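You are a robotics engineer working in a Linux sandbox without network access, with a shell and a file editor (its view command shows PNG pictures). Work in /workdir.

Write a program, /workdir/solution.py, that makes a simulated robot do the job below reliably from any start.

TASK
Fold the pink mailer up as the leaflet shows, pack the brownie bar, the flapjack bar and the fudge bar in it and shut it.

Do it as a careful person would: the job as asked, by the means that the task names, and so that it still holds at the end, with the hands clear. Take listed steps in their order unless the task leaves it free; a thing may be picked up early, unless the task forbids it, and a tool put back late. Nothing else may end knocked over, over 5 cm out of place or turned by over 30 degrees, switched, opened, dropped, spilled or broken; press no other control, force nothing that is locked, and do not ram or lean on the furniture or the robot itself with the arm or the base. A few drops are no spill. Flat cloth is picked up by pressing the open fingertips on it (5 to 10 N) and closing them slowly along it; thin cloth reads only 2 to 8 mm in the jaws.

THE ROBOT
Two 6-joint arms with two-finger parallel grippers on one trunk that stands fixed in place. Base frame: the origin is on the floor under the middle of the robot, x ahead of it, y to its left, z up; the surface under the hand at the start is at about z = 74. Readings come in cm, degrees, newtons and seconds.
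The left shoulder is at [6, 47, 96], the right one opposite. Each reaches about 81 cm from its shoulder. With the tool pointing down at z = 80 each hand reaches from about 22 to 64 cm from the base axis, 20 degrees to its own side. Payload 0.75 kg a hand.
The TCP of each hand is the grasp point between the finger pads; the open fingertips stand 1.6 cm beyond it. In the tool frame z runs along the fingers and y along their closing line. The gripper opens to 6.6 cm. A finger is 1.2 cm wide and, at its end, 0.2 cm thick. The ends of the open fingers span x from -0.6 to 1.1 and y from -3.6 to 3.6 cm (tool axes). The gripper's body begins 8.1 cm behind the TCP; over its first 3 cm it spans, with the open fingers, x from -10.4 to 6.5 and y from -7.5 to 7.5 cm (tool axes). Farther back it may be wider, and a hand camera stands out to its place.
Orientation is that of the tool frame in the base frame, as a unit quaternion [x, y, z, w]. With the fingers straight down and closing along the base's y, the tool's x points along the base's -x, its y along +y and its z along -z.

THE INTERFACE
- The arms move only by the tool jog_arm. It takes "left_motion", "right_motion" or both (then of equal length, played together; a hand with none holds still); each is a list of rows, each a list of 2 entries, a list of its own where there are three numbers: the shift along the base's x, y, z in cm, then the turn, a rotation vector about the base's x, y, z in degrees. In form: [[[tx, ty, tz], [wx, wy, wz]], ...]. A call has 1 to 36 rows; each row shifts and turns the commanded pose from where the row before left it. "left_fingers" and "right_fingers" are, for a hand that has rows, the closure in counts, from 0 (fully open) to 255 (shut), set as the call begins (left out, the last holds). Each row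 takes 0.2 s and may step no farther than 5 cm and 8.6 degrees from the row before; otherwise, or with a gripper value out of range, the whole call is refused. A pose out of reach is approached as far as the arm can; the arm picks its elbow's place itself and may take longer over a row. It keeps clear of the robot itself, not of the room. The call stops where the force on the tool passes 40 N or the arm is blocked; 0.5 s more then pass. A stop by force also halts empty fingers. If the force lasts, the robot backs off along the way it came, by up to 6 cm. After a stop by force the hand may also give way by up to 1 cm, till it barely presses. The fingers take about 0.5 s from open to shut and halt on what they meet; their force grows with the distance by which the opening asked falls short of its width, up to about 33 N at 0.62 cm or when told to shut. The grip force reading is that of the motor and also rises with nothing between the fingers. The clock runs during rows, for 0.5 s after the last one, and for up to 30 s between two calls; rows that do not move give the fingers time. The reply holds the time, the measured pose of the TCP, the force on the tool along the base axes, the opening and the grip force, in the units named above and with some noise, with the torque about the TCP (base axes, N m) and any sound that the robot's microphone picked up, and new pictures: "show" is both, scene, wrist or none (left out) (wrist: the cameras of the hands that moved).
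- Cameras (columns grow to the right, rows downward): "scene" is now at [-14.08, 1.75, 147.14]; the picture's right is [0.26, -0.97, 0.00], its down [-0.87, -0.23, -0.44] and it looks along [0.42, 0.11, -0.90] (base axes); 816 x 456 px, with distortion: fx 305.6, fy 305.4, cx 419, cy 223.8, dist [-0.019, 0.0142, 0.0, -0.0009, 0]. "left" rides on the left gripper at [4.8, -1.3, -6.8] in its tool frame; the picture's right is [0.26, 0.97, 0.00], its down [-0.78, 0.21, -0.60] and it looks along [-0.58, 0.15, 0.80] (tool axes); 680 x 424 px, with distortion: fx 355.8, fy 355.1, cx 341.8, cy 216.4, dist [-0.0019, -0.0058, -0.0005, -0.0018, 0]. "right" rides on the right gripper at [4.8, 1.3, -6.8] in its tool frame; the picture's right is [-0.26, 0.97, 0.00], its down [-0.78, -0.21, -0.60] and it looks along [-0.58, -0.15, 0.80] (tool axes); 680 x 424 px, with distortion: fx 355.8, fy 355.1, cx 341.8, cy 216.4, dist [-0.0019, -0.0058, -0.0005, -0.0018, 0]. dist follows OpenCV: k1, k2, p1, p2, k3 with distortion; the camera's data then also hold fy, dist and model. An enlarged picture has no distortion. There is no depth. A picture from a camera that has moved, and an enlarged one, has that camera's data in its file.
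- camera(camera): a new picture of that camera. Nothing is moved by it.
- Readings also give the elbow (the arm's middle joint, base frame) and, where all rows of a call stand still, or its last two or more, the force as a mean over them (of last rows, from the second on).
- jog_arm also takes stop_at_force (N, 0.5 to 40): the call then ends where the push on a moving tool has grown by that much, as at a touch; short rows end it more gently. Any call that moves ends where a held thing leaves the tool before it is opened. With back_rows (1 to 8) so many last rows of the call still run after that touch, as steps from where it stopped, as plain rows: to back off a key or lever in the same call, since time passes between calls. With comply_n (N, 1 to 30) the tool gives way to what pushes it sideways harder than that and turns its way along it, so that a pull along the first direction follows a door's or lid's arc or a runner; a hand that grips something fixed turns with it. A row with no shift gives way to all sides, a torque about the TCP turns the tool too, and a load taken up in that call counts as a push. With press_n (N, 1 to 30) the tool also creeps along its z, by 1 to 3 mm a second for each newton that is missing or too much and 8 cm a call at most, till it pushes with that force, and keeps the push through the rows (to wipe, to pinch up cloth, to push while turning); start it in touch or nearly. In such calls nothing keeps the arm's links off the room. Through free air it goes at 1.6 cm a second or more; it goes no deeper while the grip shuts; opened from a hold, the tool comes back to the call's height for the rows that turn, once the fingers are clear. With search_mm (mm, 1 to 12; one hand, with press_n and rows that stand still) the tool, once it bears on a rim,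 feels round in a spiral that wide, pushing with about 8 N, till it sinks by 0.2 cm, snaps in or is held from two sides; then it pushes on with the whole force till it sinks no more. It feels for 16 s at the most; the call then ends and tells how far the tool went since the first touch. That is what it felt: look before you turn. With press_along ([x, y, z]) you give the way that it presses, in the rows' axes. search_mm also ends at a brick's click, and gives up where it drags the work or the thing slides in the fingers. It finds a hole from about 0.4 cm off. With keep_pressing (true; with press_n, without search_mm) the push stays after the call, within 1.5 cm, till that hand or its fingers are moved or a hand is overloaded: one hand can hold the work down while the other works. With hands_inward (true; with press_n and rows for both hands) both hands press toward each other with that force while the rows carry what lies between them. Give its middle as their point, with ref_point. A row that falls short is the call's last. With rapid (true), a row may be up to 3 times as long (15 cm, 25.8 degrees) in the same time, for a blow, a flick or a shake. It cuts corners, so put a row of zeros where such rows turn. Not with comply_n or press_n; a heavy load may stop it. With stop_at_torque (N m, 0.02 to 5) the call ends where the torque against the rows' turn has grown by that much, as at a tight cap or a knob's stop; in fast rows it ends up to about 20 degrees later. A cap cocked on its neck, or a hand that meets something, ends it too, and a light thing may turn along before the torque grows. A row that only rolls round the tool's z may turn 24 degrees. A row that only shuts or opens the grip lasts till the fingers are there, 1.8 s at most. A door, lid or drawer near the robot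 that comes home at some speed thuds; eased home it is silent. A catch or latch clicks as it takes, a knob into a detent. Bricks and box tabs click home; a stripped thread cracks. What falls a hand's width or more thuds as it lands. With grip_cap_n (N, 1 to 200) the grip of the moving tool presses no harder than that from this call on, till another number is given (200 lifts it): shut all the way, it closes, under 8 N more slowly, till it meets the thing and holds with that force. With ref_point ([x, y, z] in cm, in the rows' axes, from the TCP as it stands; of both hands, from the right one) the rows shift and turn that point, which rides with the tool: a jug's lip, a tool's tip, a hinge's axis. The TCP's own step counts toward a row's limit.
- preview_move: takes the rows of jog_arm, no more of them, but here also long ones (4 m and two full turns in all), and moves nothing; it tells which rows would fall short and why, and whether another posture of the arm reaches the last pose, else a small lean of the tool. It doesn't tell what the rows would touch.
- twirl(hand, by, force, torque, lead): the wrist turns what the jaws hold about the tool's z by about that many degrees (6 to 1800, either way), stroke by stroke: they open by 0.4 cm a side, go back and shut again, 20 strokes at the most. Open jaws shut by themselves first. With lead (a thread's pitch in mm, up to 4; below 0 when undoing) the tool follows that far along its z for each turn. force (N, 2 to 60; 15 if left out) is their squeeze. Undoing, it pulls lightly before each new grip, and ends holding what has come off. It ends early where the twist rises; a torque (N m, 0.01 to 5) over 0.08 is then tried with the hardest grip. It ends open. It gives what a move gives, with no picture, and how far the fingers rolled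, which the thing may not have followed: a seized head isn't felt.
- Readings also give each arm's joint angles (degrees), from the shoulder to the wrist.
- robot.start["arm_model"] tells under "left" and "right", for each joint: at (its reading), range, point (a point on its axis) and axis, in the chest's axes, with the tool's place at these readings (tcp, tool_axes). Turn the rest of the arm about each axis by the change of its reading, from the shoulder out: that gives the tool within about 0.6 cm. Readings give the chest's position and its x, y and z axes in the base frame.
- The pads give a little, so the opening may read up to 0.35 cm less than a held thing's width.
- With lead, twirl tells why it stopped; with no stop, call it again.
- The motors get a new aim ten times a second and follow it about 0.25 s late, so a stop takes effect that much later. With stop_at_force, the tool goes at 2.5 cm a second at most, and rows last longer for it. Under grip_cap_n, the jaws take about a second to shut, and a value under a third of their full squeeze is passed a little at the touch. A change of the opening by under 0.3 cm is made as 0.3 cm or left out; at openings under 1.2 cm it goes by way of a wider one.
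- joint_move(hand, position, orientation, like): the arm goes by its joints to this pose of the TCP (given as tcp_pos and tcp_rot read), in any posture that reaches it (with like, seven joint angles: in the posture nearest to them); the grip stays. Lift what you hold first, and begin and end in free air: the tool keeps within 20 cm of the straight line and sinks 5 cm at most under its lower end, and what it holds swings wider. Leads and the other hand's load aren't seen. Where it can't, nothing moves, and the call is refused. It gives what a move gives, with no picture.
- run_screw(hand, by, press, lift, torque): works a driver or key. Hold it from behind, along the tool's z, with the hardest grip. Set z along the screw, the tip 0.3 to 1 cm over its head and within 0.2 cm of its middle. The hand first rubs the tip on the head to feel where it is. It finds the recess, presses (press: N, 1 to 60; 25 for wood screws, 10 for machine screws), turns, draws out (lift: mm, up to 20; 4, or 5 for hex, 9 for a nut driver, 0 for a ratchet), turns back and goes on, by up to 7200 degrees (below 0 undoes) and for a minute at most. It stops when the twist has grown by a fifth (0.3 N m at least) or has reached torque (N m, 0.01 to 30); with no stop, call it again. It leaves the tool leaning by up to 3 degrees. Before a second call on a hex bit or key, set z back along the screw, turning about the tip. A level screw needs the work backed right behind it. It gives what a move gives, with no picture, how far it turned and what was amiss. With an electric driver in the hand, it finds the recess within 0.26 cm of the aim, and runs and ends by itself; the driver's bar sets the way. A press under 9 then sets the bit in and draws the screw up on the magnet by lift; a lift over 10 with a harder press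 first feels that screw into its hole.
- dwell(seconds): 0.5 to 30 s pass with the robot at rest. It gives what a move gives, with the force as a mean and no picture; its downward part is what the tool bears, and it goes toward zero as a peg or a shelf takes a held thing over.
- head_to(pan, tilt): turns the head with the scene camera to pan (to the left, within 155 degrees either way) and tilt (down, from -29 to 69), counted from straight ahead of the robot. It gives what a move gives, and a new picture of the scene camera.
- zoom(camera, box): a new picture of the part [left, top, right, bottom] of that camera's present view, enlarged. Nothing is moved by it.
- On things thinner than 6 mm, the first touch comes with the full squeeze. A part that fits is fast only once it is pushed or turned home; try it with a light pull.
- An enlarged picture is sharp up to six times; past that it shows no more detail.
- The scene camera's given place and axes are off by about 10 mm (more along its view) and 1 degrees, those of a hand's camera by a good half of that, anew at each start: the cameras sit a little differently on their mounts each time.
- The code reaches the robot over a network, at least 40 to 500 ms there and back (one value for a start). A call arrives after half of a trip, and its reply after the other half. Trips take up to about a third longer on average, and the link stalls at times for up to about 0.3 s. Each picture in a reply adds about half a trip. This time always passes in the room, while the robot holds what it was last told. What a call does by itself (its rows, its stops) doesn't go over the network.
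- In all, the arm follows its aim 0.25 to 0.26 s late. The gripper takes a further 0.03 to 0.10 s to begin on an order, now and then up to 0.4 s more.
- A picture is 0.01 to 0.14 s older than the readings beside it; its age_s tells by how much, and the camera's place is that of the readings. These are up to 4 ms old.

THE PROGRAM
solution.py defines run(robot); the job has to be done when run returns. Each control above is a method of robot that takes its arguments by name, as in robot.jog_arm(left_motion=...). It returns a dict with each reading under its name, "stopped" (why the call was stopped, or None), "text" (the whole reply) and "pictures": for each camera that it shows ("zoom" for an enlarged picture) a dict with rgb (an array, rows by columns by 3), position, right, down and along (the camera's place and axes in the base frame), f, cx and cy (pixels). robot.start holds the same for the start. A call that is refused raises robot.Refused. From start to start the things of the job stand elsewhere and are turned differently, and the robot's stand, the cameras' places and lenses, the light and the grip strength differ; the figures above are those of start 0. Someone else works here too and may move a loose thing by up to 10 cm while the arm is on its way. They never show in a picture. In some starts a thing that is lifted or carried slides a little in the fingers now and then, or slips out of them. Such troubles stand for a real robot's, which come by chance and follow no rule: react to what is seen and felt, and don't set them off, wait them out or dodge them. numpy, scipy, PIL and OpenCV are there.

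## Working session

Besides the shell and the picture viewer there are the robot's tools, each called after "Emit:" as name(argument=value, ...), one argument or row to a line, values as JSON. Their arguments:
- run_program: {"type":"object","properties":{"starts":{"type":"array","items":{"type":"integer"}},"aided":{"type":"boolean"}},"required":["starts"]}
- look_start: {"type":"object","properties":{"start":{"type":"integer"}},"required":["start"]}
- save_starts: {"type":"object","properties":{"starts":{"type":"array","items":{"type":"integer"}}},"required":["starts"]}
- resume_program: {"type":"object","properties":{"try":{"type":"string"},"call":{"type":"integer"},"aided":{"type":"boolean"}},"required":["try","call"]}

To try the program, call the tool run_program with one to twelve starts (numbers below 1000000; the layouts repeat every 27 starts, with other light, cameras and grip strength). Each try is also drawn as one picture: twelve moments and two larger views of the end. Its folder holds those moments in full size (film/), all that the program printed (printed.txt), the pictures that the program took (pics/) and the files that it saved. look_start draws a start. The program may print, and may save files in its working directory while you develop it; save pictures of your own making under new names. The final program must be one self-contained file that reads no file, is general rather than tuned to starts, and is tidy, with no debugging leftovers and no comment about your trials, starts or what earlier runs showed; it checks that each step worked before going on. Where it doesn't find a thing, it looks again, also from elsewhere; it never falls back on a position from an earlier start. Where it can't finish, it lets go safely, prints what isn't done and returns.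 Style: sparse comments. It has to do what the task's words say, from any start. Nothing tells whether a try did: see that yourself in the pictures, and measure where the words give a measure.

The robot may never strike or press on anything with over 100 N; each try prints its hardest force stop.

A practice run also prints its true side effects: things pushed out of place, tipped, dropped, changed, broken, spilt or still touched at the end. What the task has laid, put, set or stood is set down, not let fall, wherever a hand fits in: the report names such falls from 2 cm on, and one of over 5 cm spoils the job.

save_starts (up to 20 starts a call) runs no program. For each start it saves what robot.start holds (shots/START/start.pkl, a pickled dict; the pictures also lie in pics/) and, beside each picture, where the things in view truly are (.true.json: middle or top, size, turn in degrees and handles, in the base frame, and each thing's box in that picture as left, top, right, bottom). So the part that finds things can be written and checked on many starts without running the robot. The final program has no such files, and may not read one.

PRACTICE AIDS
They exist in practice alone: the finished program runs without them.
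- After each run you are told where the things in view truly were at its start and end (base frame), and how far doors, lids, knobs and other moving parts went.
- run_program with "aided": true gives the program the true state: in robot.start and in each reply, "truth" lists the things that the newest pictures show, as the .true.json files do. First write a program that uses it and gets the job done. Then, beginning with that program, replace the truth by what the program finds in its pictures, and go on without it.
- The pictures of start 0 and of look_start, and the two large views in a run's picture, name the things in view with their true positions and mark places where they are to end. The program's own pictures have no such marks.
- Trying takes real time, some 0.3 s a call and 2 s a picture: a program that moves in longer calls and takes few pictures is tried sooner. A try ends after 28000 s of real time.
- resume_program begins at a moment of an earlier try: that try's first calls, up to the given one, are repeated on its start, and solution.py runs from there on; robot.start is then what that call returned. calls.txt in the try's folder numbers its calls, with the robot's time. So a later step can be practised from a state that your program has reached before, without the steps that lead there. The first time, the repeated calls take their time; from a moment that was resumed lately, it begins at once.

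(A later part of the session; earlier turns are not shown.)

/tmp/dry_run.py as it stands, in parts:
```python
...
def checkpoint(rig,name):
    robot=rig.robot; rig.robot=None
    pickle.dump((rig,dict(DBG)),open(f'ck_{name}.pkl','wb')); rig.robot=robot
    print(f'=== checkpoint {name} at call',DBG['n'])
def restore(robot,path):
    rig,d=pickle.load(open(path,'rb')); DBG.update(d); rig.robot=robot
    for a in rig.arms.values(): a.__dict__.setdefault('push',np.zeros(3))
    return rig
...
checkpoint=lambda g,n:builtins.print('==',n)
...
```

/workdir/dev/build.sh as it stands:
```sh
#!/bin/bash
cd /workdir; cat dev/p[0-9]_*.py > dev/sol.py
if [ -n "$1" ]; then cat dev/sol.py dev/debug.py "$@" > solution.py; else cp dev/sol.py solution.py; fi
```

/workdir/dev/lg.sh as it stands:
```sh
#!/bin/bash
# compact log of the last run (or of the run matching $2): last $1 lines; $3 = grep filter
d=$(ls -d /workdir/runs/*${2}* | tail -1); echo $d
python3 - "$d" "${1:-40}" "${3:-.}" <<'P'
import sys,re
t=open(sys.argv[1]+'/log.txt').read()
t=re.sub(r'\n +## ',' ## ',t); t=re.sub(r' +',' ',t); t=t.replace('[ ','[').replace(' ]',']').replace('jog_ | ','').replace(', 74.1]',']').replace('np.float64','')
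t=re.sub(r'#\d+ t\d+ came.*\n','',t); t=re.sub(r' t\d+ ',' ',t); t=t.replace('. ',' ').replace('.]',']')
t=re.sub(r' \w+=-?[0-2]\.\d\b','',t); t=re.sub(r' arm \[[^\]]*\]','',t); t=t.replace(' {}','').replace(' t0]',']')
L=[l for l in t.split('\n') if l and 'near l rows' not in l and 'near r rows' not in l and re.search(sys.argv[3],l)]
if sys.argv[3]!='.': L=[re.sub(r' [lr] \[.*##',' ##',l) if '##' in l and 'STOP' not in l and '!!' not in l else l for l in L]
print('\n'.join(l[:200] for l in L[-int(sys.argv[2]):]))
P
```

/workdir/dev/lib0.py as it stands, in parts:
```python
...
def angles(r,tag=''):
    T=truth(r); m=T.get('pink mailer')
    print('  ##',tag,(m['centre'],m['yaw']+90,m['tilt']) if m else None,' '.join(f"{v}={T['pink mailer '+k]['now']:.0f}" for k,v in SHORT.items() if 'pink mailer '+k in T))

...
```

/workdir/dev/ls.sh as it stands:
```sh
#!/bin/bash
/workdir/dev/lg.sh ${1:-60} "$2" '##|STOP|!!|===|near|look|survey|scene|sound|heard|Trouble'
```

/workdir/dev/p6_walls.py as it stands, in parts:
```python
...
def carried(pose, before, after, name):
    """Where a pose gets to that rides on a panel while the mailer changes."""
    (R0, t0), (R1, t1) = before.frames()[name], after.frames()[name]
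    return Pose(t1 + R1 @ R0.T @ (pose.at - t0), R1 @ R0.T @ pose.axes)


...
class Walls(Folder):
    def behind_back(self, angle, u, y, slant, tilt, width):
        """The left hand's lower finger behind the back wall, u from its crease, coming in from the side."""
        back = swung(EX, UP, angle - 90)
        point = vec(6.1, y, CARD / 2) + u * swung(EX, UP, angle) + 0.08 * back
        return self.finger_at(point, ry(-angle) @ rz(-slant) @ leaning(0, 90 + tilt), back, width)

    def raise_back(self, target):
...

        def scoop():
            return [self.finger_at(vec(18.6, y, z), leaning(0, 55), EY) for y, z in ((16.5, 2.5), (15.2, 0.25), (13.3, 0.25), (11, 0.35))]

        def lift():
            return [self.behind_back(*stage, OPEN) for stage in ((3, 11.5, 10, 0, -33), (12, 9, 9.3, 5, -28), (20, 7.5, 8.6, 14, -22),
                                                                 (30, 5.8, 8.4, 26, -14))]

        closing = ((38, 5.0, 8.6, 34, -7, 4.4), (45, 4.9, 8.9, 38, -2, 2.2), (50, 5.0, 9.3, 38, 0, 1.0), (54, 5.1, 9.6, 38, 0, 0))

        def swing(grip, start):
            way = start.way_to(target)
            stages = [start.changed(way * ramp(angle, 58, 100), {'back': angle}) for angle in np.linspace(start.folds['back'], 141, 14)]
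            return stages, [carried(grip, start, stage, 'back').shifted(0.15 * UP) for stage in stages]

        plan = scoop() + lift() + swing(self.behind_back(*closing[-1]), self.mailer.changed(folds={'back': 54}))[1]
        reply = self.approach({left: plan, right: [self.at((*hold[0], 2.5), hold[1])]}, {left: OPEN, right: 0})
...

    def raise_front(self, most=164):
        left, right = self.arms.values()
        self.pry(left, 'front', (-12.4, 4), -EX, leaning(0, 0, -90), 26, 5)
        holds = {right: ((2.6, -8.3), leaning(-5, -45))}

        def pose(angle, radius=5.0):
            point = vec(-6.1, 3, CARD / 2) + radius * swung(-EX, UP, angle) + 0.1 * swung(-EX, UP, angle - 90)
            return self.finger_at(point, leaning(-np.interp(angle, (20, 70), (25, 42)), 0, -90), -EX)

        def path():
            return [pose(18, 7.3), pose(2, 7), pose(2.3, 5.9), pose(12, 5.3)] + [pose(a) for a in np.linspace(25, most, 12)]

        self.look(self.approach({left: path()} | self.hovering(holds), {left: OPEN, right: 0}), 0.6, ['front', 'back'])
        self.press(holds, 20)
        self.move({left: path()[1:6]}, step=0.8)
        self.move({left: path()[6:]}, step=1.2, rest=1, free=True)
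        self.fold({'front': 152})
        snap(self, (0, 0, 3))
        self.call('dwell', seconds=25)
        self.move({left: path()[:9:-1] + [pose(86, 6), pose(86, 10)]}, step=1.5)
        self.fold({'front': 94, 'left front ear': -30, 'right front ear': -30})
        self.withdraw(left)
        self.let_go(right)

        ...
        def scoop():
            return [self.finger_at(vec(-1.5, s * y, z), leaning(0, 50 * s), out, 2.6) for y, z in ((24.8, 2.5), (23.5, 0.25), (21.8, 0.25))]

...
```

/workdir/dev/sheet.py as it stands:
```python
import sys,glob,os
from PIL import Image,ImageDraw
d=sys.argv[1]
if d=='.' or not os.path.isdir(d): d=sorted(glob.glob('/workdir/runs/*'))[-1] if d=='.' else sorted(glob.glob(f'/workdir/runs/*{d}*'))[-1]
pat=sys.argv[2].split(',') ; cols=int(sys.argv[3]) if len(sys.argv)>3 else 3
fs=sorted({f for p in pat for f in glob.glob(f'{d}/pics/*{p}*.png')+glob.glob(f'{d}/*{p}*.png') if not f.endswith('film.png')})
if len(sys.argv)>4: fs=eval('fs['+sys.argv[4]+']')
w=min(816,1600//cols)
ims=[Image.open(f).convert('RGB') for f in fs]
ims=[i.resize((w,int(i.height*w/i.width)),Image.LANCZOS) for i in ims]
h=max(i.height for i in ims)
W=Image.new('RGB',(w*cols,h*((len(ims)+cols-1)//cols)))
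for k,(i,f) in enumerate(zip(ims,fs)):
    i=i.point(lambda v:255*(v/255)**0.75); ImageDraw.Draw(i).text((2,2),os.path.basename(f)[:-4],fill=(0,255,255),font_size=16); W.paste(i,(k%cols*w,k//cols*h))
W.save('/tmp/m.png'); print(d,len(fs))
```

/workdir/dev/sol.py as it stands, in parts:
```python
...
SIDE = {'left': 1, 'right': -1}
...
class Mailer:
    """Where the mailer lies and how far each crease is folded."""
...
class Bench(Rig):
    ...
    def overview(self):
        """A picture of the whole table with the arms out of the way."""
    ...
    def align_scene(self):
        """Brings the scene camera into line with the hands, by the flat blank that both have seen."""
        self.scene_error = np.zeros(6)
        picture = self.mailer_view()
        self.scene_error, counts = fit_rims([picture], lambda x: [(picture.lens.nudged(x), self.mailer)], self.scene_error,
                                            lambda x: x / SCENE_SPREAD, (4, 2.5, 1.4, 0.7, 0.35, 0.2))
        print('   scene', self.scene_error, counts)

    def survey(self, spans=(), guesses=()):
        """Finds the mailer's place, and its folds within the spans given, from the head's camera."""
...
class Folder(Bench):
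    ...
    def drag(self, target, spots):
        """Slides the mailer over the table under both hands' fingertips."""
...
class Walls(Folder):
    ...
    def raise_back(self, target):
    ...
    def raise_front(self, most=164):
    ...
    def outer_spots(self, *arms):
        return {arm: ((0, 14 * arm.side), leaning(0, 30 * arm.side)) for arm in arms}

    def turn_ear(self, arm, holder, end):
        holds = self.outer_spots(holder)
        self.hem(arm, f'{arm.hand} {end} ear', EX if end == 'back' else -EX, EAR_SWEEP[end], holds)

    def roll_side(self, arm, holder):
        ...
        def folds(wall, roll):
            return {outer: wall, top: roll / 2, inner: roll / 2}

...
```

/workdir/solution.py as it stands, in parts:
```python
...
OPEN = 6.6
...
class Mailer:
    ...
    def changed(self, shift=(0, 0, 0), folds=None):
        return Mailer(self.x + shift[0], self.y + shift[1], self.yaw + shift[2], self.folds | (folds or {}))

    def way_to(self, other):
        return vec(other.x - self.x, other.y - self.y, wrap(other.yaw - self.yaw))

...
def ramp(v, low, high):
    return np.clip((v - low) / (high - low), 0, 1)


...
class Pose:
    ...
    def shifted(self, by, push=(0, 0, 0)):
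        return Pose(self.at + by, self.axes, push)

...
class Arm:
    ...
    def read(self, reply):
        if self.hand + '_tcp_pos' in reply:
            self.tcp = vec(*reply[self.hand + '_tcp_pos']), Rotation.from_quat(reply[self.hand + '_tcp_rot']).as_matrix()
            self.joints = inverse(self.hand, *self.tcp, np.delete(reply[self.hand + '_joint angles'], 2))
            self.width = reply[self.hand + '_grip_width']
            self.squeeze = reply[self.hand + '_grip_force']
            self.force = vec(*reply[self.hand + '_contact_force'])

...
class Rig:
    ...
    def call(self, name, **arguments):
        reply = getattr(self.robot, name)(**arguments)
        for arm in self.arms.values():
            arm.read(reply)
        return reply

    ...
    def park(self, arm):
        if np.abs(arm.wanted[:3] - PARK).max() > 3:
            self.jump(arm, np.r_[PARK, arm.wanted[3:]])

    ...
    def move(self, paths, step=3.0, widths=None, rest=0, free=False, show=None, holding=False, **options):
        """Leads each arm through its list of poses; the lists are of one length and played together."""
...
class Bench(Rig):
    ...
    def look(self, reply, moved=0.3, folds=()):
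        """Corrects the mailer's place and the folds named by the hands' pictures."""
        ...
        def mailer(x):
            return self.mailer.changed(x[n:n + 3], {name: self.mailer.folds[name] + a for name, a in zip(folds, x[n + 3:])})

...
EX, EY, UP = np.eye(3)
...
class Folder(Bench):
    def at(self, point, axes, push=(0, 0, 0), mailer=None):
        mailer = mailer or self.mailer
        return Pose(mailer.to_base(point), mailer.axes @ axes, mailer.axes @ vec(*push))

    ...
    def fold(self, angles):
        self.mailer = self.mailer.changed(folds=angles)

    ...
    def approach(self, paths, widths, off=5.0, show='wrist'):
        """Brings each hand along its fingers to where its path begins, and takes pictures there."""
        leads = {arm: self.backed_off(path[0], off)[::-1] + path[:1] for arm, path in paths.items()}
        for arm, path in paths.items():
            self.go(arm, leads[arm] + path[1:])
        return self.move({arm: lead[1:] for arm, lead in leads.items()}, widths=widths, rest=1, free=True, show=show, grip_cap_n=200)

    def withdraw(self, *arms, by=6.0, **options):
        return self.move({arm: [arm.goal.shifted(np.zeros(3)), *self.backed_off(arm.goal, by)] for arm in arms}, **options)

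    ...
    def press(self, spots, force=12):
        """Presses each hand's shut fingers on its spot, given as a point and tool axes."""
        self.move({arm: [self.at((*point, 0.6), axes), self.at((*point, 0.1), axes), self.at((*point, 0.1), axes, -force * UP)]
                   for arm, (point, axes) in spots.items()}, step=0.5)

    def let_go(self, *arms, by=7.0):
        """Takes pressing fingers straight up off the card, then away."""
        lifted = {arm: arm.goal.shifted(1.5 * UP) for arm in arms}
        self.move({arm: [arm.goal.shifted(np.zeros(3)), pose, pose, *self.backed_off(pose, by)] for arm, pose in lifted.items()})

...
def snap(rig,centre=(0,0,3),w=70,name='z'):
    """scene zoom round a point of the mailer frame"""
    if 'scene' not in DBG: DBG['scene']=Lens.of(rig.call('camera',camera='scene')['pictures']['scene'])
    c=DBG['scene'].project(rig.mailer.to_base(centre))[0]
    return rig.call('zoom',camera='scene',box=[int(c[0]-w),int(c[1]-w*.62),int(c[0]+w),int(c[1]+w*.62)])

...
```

```bash
cd /workdir; dev/lg.sh 110 047_start26 | cut -c1-230; ls runs/047_start26 runs/047_start26/pics | head -80
```

```text
/workdir/runs/047_start26
#191 zoom ## [[39.6, 0.4] -6] lfe=93 lbe=91 lw=12
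 survey [39.04 0.54 -5.83] off [-0.56 0.14 0.17] (225, 4) B:79 F:83 lbe:92 lfe:96 rbe:91 rfe:-33
#195 l [0.37 14.73 1.64] e[0.37 0.73 -0.86] F[-8 4 4] w0.00/24 | r [-0.06 -14.12 2.54] e[-0.06 -0.12 0.04] F[-5 -5 5] w0.00/24
#196 l [0.22 13.97 0.13] e[0.22 -0.03 0.03] F[-5 4 13] w0.00/25 | r [0.12 -13.92 0.1] e[0.12 0.08 0] F[-7 -8 14] w0.00/24
#197 l [0.52 14.03 0.15] e[0.43 0.49 0.05] F[6 0 -1] w0.00/24 | r [1.9 -13.79 0.07] e[-1.03 0.53 -0.03] F[-14 -9 19] w0.00/24
#198 l [-2.65 17.31 8.98] e[0.35 -0.19 0.31] F[9 -3 -4] w0.00/24 | r [-3.03 -17.44 8.34] e[-0.03 0.06 -0.33] F[9 4 -5] w0.00/24
#201 zoom ## [[41.2, 0.1] -2] lfe=93 rfe=-32 lbe=91 rbe=91 lw=12
 survey [40.55 0.19 -2.15] off [-0.65 0.09 -0.15] (218, 8) B:78 F:82 lbe:92 lfe:96 rbe:91 rfe:-33
#205 l [0.19 13.99 2.65] e[0.19 -0.01 0.15] F[-7 5 4] w0.00/24 | r [-13.05 -15.97 3.75] e[0.21 -0.04 -0] F[-4 -5 6] w4.59/0
#206 l [0.1 13.85 0.09] e[0.1 -0.15 -0.01] F[-5 4 14] w0.00/24
#207 r [-4.75 -9.43 1.84] e[-0.1 -0.08 -0.19] F[-6 -6 5] w4.59/0
#208 r [-4.65 -7.39 2.54] e[0.02 -0.04 -0.08] F[-4 -7 3] w3.79/0
#209 r [-6.01 -7.25 2.47] e[0.15 0.1 -0.11] F[7 7 1] w0.48/8
#210 r [-3.96 -7.45 4.74] e[-0.29 -0.1 -0.62] F[5 3 -7] w6.60/0
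#211 r [-7.01 -16.46 14.18] e[-0.07 -0.08 -0.21] F[8 3 -4] w6.60/0
#212 l [-2.91 17.41 8.82] e[0.09 0.02 0.16] F[10 -4 -4] w0.00/24
#215 zoom ## [[41.3, -0.1] -1] lfe=93 rfe=93 lbe=91 rbe=91 lw=12
 survey [40.71 0.04 -1.64] off [-0.59 0.14 -0.64] (210, 8) B:78 F:86 lbe:92 lfe:95 rbe:91 rfe:93
=== checkpoint f at call 215
#218 l [-1.13 19.74 6.07] e[0.37 0.14 0.14] F[2 -2 4] w6.58/0 ## [[41.3, -0.1] -1] F=86 B=76 lfe=93 rfe=93 lbe=91 lw=12
 look [-0.07 0.02 0.25] [16 1] {'left inner': (1.8)} [40.65 0.06 -1.39]
#219 l [-1.28 19.87 1.77] e[0.22 0.27 0.05] F[2 -0 3] w6.58/0 ## [[41.3, -0.1] -1] F=86 B=76 lfe=93 rfe=93 lbe=91 lw=12
 look [0.07 -0.04 0.13] [18 0] [40.72 0.03 -1.26]
#220 l [-1.49 19.92 0.59] e[0.01 0.32 -0.13] F[-4 3 2] w6.58/0
#221 l [-1.42 19.75 0.01] e[0.08 0.15 0.08] F[-7 5 24] w6.54/0
#222 l [-1.39 19.52 0.01] e[0.11 -0.08 0.09] F[-3 3 21] w6.02/6
#223 l [-1.48 19 1.15] e[0.02 -0.09 0.02] F[-6 6 12] w5.44/0
#224 l [-1.24 19.65 6.01] e[0.26 0.05 0.08] F[1 -1 4] w6.60/0 ## [[41.5, -0.2] -1] F=86 B=76 lfe=93 rfe=93 lbe=91 lw=12
 look [0.08 -0.16 0.11] [14 1] {'left inner': (-0.0)} [40.8 -0.13 -1.15]
#225 l [-1.56 19.77 1.63] e[-0.06 0.22 -0.08] F[-0 -0 3] w6.60/0 ## [[41.5, -0.2] -1] F=86 B=76 lfe=93 rfe=93 lbe=91 lw=12
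 look [-0.04 -0.01 -0.06] [18 0] [40.76 -0.14 -1.21]
#226 l [-1.69 19.84 0.53] e[-0.19 0.3 -0.17] F[-4 3 3] w6.60/0
#227 l [-1.65 19.76 0.02] e[-0.15 0.21 0.11] F[-11 7 26] w6.54/0
#228 l [-1.62 19.59 0.02] e[-0.12 0.04 0.11] F[-5 4 25] w6.14/7
#229 l [-1.59 19 1.19] e[-0.09 -0.09 0.04] F[-10 9 14] w5.42/0
#230 l [-1.12 19.42 5.98] e[0.38 -0.13 0.07] F[2 -2 4] w6.60/0 ## [[41.7, -0.7] -1] F=86 B=76 lfe=93 rfe=92 lbe=91 lw=12
 look [0.18 -0.45 -0.13] [14 3] {'left inner': (0.1)} [40.94 -0.59 -1.34]
#231 l [-1.36 19.65 1.74] e[0.14 -0 -0] F[-7 7 4] w6.60/0 ## [[41.7, -0.7] -1] F=86 B=76 lfe=93 rfe=92 lbe=91 lw=12
 look [0.06 -0.02 0.17] [17 0] [41 -0.62 -1.17]
#232 l [-1.31 19.64 0.92] e[0.19 -0.01 0.18] F[-8 7 4] w6.60/0
#233 l [-1.31 19.52 0] e[0.19 -0.13 0.06] F[-10 8 22] w6.54/0
#234 l [-1.31 19.37 0.01] e[0.19 -0.28 0.07] F[-7 6 22] w6.29/9
#235 l [-1.45 18.86 1.11] e[0.05 -0.4 -0.07] F[-4 5 10] w5.37/0
#236 l [-1.41 19.6 6.13] e[0.09 -0.05 0.18] F[2 -2 4] w6.56/0 ## [[41.6, -0.7] -1] F=86 B=76 lfe=93 rfe=92 lbe=91 lw=12
 look [-0.12 0.04 -0.14] [16 1] {'left inner': (1.1)} [40.88 -0.58 -1.31]
#237 l [-1.45 19.43 1.75] e[0.05 -0.17 0.06] F[2 -2 4] w6.56/0 ## [[41.6, -0.7] -1] F=86 B=76 lfe=93 rfe=92 lbe=91 lw=12
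 look [-0.01 -0.01 0.02] [19 0] [40.87 -0.59 -1.28]
#238 l [-1.49 19.6 0.65] e[0.01 -0 -0.03] F[1 0 4] w6.56/0
#239 l [-1.54 19.62 -0] e[-0.04 0.02 0.11] F[-6 4 24] w6.54/0
#240 l [-1.52 19.54 -0.01] e[-0.02 -0.06 0.1] F[-5 4 23] w6.27/6
#241 l [-1.43 19.24 1.33] e[0.07 0.04 0.16] F[-6 8 12] w6.04/7
#242 l [-1.45 19.82 6.19] e[0.05 0.22 0.31] F[1 -3 4] w6.60/0 ## [[41.8, -0.7] 0] F=86 B=76 lfe=93 rfe=92 lbe=90 li=5.0 lw=12
 look [0.19 -0.05 0.54] [15 0] {'left inner': (5.0)} [41.07 -0.64 -0.74]
#243 l [-1.56 19.51 1.81] e[-0.06 0.06 0.08] F[-3 2 3] w6.60/0 ## [[41.8, -0.7] 0] F=86 B=76 lfe=93 rfe=92 lbe=90 li=5.0 lw=12
 look [-0.01 -0.03 0.09] [18 0] [41.05 -0.67 -0.66]
#244 l [-1.67 19.66 0.5] e[-0.17 0.21 -0.23] F[-3 2 3] w6.60/0
#245 l [-1.58 19.46 0.03] e[-0.08 0.01 0.1] F[-7 6 24] w6.58/0
#246 l [-1.55 19.37 0.03] e[-0.05 -0.08 0.11] F[-5 4 25] w6.38/8
#247 l [-1.52 19.11 1.38] e[-0.02 0.01 0.18] F[-8 9 16] w6.27/5
#248 l [-1.37 19.54 6.05] e[0.13 0.09 0.12] F[1 -1 4] w6.56/0 ## [[41.9, -0.9] -1] F=86 B=76 lfe=93 rfe=92 lbe=90 li=6.7 lw=12
 look [0.24 -0.17 0.05] [16 1] {'left inner': (6.6)} [41.29 -0.84 -0.6]
#254 l [-1.3 24.01 3.72] e[0.2 0.1 0.16] F[-6 2 5] w6.56/0 | r [-0.97 -4.75 2.34] e[0.23 0.25 -0.16] F[-8 -9 4] w0.00/24 ## [[41.9, -0.9] -1] F=86 B=76 rfe=92 rbe=91 li=6.7
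 look [0.06 0.05 -0.74] [31 2] {'left inner': (5.8)} [41.35 -0.79 -1.35]
#255 r [-0.98 -4.9 0.06] e[0.22 0.1 -0.04] F[-0 -2 18] w0.00/24
#256 l [-1.59 23.89 3.7] e[-0.09 -0.02 0.14] F[-10 1 4] w2.57/0
#257 l [-1.45 20.4 3.68] e[0.05 0.11 -0.06] F[7 -1 -8] w2.57/0
#258 l [-2.17 7.7 12.2] e[0.3 -0.04 -0.02] F[-6 6 3] w2.62/2
#259 l [-1.92 6.48 7.8] e[-0.42 -0.13 -0.22] F[-5 9 3] w2.57/0
#260 l [-1.21 7.69 7.42] e[-0.41 -0.48 -0.08] F[7 -13 -2] w3.98/0
#261 l [-1.15 7.74 5.4] e[-0.35 -0.43 0.1] F[1 -3 7] w3.98/0
#262 zoom ## [[41.9, -1.0] -1] F=86 B=76 lfe=93 rfe=92 lbe=92 rbe=91 lo=90 lt=26 li=94
#263 r [-5.83 -6.63 10.98] e[-0.38 -0.01 -0.39] F[8 11 -2] w0.00/24
#265 l [-0.88 7.86 3.62] e[-0.08 -0.31 0.62] F[-2 1 13] w4.10/4
#266 zoom ## [[41.9, -0.5] -1] F=86 B=77 lfe=93 rfe=92 lbe=91 rbe=90 lo=90 lt=25 li=109 lw=12
#267 l [-0.93 8.19 3.5] e[-0.13 -0.48 0.5] F[7 -9 -1] w3.43/9
#268 zoom ## [[41.9, -0.5] -1] F=86 B=78 lfe=93 rfe=92 lbe=90 rbe=90 lo=90 lt=28 li=114 lw=12
#269 l [-0.95 8.53 3.5] e[-0.15 -0.54 0.5] F[4 -7 0] w2.69/11
#270 zoom ## [[41.9, -0.5] -1] F=86 B=79 lfe=92 rfe=92 lbe=90 rbe=90 lo=90 lt=33 li=116 lw=12
#271 l [-0.94 8.87 3.43] e[-0.14 -0.5 0.43] F[1 -4 0] w1.97/12
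#272 zoom ## [[41.8, -0.5] -1] F=86 B=80 lfe=91 rfe=92 lbe=90 rbe=90 lo=90 lt=39 li=119 lw=12
#273 l [-0.81 9.32 3] e[-0.01 -0.05 0.4] F[-0 -1 14] w0.73/12
#274 zoom ## [[41.9, -0.6] -1] F=86 B=81 lfe=90 rfe=92 lbe=90 rbe=90 lo=90 lt=55 li=123 lw=12
#275 l [-0.79 9.43 2.61] e[0.01 0.06 0.41] F[-3 4 16] w0.58/14
#276 zoom ## [[41.9, -0.6] -1] F=86 B=82 lfe=90 rfe=92 lbe=90 rbe=90 lo=90 lt=61 li=119 lw=12
#277 l [-0.79 9.43 1.93] e[0.01 0.06 0.13] F[-0 2 17] w0.59/14
#278 zoom ## [[41.9, -0.6] -1] F=86 B=83 lfe=90 rfe=92 lbe=90 rbe=90 lo=90 lt=63 li=117 lw=12
#279 l [-0.85 9.41 1.32] e[-0.05 0.04 -0.18] F[-2 4 16] w0.61/15
#280 zoom ## [[41.9, -0.6] -1] F=86 B=83 lfe=90 rfe=92 lbe=90 rbe=90 lo=90 lt=63 li=117 lw=12
#281 l [-1.19 9.73 1.68] e[-0.39 0.36 -0.52] F[3 -6 -7] w1.58/0
#282 zoom ## [[41.8, 0.1, 74.9] -1 t4] F=86 B=83 lfe=90 rfe=92 lbe=90 rbe=90 lo=90 lt=56 li=115 lw=12
#283 l [-1.31 7.64 2.7] e[-0.51 0.02 -0.3] F[-9 10 4] w6.60/0
#284 zoom ## [[42.1, -2.8] 3] F=86 B=81 lfe=90 rfe=92 lbe=88 rbe=90 lo=55 lt=33 li=72 lw=12
#285 l [-4.92 7.65 11.08] e[-0.46 0.03 -0.15] F[7 -11 -3] w6.60/0
#287 zoom ## [[42.0, -3.0] 4] rfe=92 rbe=90 lt=33 lw=12
 survey [41.35 -2.99 3.43] off [-0.65 0.01 -0.57] (168, 44) B:82 F:85 lbe:34 lfe:35 rbe:92 rfe:95
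#288 zoom ## [[42.0, -3.0] 4] rfe=92 rbe=90 lt=33 lw=12
 survey [41.35 -2.96 3.47] off [-0.65 0.04 -0.53] (167, 42) B:82 F:84 lbe:35 lfe:35 rbe:91 rfe:95
#289 head ## [[42.0, -3.0] 4] rfe=92 rbe=90 lt=33 lw=12
#290 zoom ## [[42.0, -3.0] 4] rfe=92 rbe=90 lt=33 lw=12
 survey [45.19 -4.7 85.67] off [3.19 -1.7 81.67] (38, 147) B:70 F:16 lbe:-45 lfe:89 rbe:18 rfe:43
runs/047_start26:
218_fit_left.png
219_fit_left.png
224_fit_left.png
225_fit_left.png
230_fit_left.png
231_fit_left.png
236_fit_left.png
237_fit_left.png
242_fit_left.png
243_fit_left.png
248_fit_left.png
254_fit_left.png
calls.txt
ck_f.pkl
film
film.png
log.txt
pics
printed.txt
solution.py
sw_191.pkl
sw_201.pkl
sw_215.pkl
sw_287.pkl
sw_288.pkl
sw_290.pkl

runs/047_start26/pics:
234_zoom.json
234_zoom.png
235_zoom.json
235_zoom.png
246_zoom.json
246_zoom.png
261_zoom.json
261_zoom.png
264_left.json
264_left.png
265_left.json
265_left.png
271_left.json
271_left.png
272_left.json
272_left.png
278_left.json
278_left.png
279_left.json
279_left.png
284_left.json
284_left.png
285_left.json
285_left.png
291_left.json
291_left.png
292_left.json
292_left.png
297_left.json
297_left.png
304_left.json
304_left.png
304_right.json
304_right.png
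312_zoom.json
312_zoom.png
316_zoom.json
316_zoom.png
318_zoom.json
318_zoom.png
321_zoom.json
321_zoom.png
323_zoom.json
323_zoom.png
325_zoom.json
325_zoom.png
327_zoom.json
327_zoom.png
329_zoom.json
329_zoom.png
331_zoom.json
```

```bash
cd /workdir/runs/047_start26; python3 ../../dev/sheet.py . zoom 4 4:16
```

```text
/workdir/runs/047_start26 12
```

View /tmp/m.png

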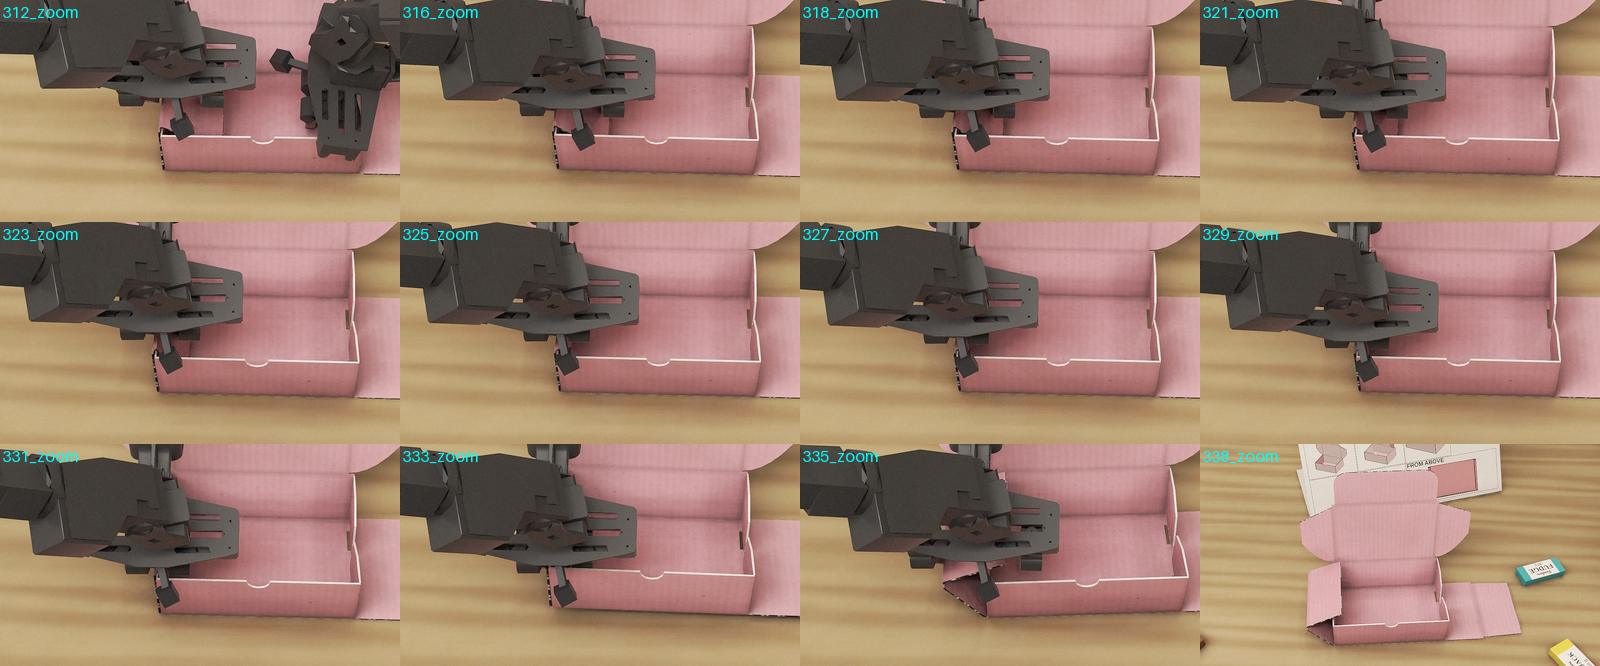

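```bash
cd /workdir
python3 - <<'E'
import re
p='/workdir/dev/p6_walls.py'; s=open(p).read()
a=s.index("        closing = ((38"); b=s.index("    def raise_front")
s=s[:a]+'''        closing = ((38, 5.0, 8.6, 30, -7, 4.4), (45, 4.9, 8.9, 30, -2, 2.2), (50, 4.9, 9.4, 30, 0, 1.0), (54, 4.9, 10.2, 30, 0, 0))

        def swing(grip, start, angles):
            # The pinched ear is tilted back so that the hand's body stays off the table.
            stages = [start.changed(start.way_to(target) * ramp(max(angles[:k + 1]), 58, 100),
                                    {'back': angle, 'left back ear': -28 * ramp(angle, 122, 148)}) for k, angle in enumerate(angles)]
            return [carried(grip, start, stage, 'left back ear').shifted(0.15 * UP) for stage in stages]

        there, home = list(np.linspace(54, 151, 17)), list(np.linspace(145, 88, 10))
        plan = scoop() + lift() + swing(self.behind_back(*closing[-1]), self.mailer.changed(folds={'back': 54}), there)
        reply = self.approach({left: plan, right: [self.at((*hold[0], 2.5), hold[1])]}, {left: OPEN, right: 0})
        self.look(reply, 0.6, ['left wing'])
        self.press({right: hold}, 20)
        self.move({left: scoop()[1:] + lift()[:2]}, step=0.8, free=True)
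        self.move({left: lift()[2:]}, step=1.0, free=True)
        for stage in closing:
            self.fold({'back': stage[0]})
            self.move({left: [self.behind_back(*stage)]}, step=1.0, widths={left: stage[-1]}, rest=1, free=stage[-1] > 0)
        poses = swing(left.pose, self.mailer, there + home)
        self.let_go(right)
        self.park(right)
        self.move({left: poses[:len(there)]}, step=1.2, free=True, rest=1)
        self.mailer = self.mailer.changed(self.mailer.way_to(target), {'back': 151})
        snap(self, (3, 0, 3))
        self.call('dwell', seconds=30)
        self.move({left: poses[len(there):]}, step=1.2, free=True)
        self.fold({'back': 90, 'right back ear': -30})
        self.move({left: [left.goal]}, widths={left: 3})
        self.withdraw(left, by=9)

'''+s[b:]
open(p,'w').write(s)
E
grep -n "def ramp" -A3 dev/*.py | head; cat dev/dry.sh; sed -n '/^def run/,$p' runs/046_start26/solution.py; sed -n '/^def steps/,/^def run/p' runs/046_start26/solution.py
```

```text
dev/p2_vision.py:44:def ramp(v, low, high):
dev/p2_vision.py-45-    return np.clip((v - low) / (high - low), 0, 1)
dev/p2_vision.py-46-
dev/p2_vision.py-47-
--
dev/sol.py:295:def ramp(v, low, high):
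dev/sol.py-296-    return np.clip((v - low) / (high - low), 0, 1)
dev/sol.py-297-
dev/sol.py-298-
#!/bin/bash
# dev/dry.sh 'python code using dry(...)': runs solution.py's classes offline
cd /workdir; dev/build.sh /tmp/e.py; (cat solution.py; echo; echo "checkpoint=lambda g,n:builtins.print('==',n)"; echo "$1") > /tmp/dry_run.py; cd /tmp; python3 /tmp/dry_run.py
def run(robot):
    g=restore(robot,'../035_start26/ck_b.pkl'); g.__class__=Walls
    g.overview(); g.align_scene()
    steps(g)
def steps(g):
    L,R=g.arms.values()
    sp={'back':(40,110),'front':(0,120)}
    for h in SIDE: sp|={h+' back ear':(-45,120),h+' front ear':(-45,120)}
    g.raise_back(Mailer(40.5,2,0)); g.survey(sp)
    checkpoint(g,'c')
    if isinstance(g.robot,Dry): g.fold({'back':92,'left back ear':-25,'right back ear':-25})
    if g.mailer.folds['back']<75: return
    g.raise_front(); g.survey(sp)
    checkpoint(g,'d')
    for a,b in ((L,R),(R,L)):
        for end in ('back','front'):
            g.turn_ear(a,b,end); g.survey(sp)
            if g.mailer.folds[f'{a.hand} {end} ear']<75: return
    checkpoint(g,'f')
    if isinstance(g.robot,Dry): g.fold({'back':91,'front':90})
    g.roll_side(L,R); g.survey(sp)
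    checkpoint(g,'g')
def run(robot):
```

```bash
cd /workdir; dev/ls.sh 70 046_start26 | cut -c1-200
```

```text
/workdir/runs/046_start26
#79 head ## [[27.7, 3.2] 5] 
#80 zoom ## [[27.7, 3.2] 5] 
 scene [-2.51 -0.14 -0.04 -0.11 -0.27 0.09] [160 0]
#82 ## [[27.7, 3.2] 5] 
 look [-0.09 0.46 -1.06] [33 0] {'left wing': (-4.1)} [27.14 3.76 4.06]
#83 ## [[27.7, 3.2] 5] 
 look [0.01 0.12 -0.28] [33 0] [27.16 3.87 3.78]
#88 ## [[27.9, 2.8] 5] lw=5.4
 look [0.35 -0.56 0.51] [33 0] {'left wing': (2.3)} [27.51 3.31 4.29]
#89 ## [[27.9, 2.8] 5] lw=5.4
 look [-0 0.09 -0.19] [33 0] [27.51 3.41 4.09]
#94 ## [[28.1, 2.6] 5] lw=15
 look [0.18 -0.7 0.66] [33 0] {'left wing': (14.6)} [27.69 2.7 4.75]
#99 ## [[28.1, 2.6] 5] lw=15
 look [-0.16 0.08 -0.05] [57 2] {'left wing': (14.5)} [27.53 2.78 4.7]
#112 zoom ## [[40.4, 1.9] -2] B=140 lw=12
#120 zoom ## [[40.1, 1.8] -2] lw=12
 survey [39.48 1.84 -2.64] off [-0.62 0.04 -0.64] (180, 5) B:78 F:1 lbe:0 lfe:0 rbe:-2 rfe:1
=== checkpoint c at call 120
#123 ## [[40.1, 1.8] -2] B=77 lw=12
 look [0.06 -0.22 0.17] [45 0] {'front': (0.7)} [39.53 1.63 -2.46]
#124 ## [[40.1, 1.8] -2] B=77 lw=12
 look [0 -0.25 -0] [23 0] [39.53 1.38 -2.47]
#129 ## [[40.2, 1.6] -2] F=5.1 B=77 lw=12
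 look [0.03 0.02 0.06] [47 0] {'front': (4.7)} [39.56 1.39 -2.4]
#130 ## [[40.2, 1.6] -2] F=5.1 B=77 lw=12
 look [-0.01 -0.22 -0.07] [23 0] [39.55 1.17 -2.47]
#135 ## [[40.1, 1.6] -2] F=8.0 B=77 lw=12
 look [-0.07 0.22 0.4] [46 0] {'front': (7.5)} [39.48 1.39 -2.07]
#138 ## [[40.1, 1.6] -2] F=8.0 B=77
 look [-0.03 -0.06 -0.03] [62 1] {'front': (7.8), 'back': (77.6)} [39.45 1.33 -2.1]
#142 zoom ## [[40.4, 1.8] -3] F=151 B=76 lfe=-28 rfe=-28
#148 zoom ## [[39.8, 0.2] -3] 
 survey [39.18 0.24 -3.54] off [-0.62 0.04 -0.54] (208, 3) B:74 F:94 lbe:0 lfe:-33 rbe:-3 rfe:-33
=== checkpoint d at call 148
#162 zoom ## [[39.6, 0.2] -3] lfe=-32 rfe=-32 lw=12
 survey [39 0.28 -3.07] off [-0.6 0.08 -0.07] (218, 1) B:78 F:94 lbe:92 lfe:-32 rbe:-2 rfe:-33
#175 zoom ## [[40.1, 0.4] -4] lfe=93 rfe=-32 lbe=91 lw=12
 survey [39.46 0.51 -4.42] off [-0.64 0.11 -0.42] (212, 6) B:77 F:83 lbe:92 lfe:96 rbe:-2 rfe:-33
#190 zoom ## [[39.6, 0.4] -6] lfe=93 lbe=91 lw=12
 survey [39.04 0.54 -5.81] off [-0.56 0.14 0.19] (225, 5) B:79 F:82 lbe:92 lfe:95 rbe:91 rfe:-33
 near r jump go<approach<hem B79 fing/plate=-1.0 rail/plate=0.5
```

```bash
cd /workdir; cat > /tmp/e.py <<'E'

def steps(g):
    L,R=g.arms.values()
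    sp={'back':(40,110),'front':(0,120)}
    for h in SIDE: sp|={h+' back ear':(-45,120),h+' front ear':(-45,120)}
    def centre():
        w=g.mailer.way_to(Mailer(40.7,0,0))
        if abs(w[0])>0.9 or abs(w[1])>2.5 or abs(w[2])>4:
            g.drag(Mailer(41,0,0),g.outer_spots(L,R)); g.survey(sp)
    g.raise_back(Mailer(41,1,0)); g.survey(sp)
    checkpoint(g,'c')
    if g.mailer.folds['back']<75: return
    g.raise_front(); g.survey(sp)
    checkpoint(g,'d')
    for a,b in ((L,R),(R,L)):
        for end in ('back','front'):
            centre()
            g.turn_ear(a,b,end); g.survey(sp)
            if g.mailer.folds[f'{a.hand} {end} ear']<75: return
    checkpoint(g,'f')
    g.roll_side(L,R); g.survey(sp|{'left outer':(30,95),'left top':(0,100),'left inner':(30,120)},[{'left outer':50,'left top':35,'left inner':70},{'left top':90,'left inner':90}])
    checkpoint(g,'g')
def run(robot):
    g=restore(robot,'../035_start26/ck_b.pkl'); g.__class__=Walls
    g.overview(); g.align_scene()
    steps(g)
E
dev/dry.sh "g=dry(Walls,Mailer(27.3,3.3,5)); DBG['lim']=0.6; steps(g)" 2>&1 | cut -c1-200
```

```text
   near l rows raise_back B45 d405/l.wing=0.5
   near l rows raise_back B54 rail/l.wing=0.0 body/l.wing=0.3 rail/lid=0.3
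== c
== d
   near l rows hem<turn_ear B90 d405/l.wing=0.6
   near r rows hem<turn_ear B90 d405/r.wing=0.6
   near r rows hem<turn_ear B90 d405/r.wing=0.5
   near r rows withdraw<hem<turn_ear B90 d405/r.wing=0.5
== f
   near l rows pry<roll_side B90 cam/l.wing=0.6
   near l rows roll_side B90 rail/other=0.2
   near r rows let_go<roll_side B90 cam/other=-0.1




== g
```

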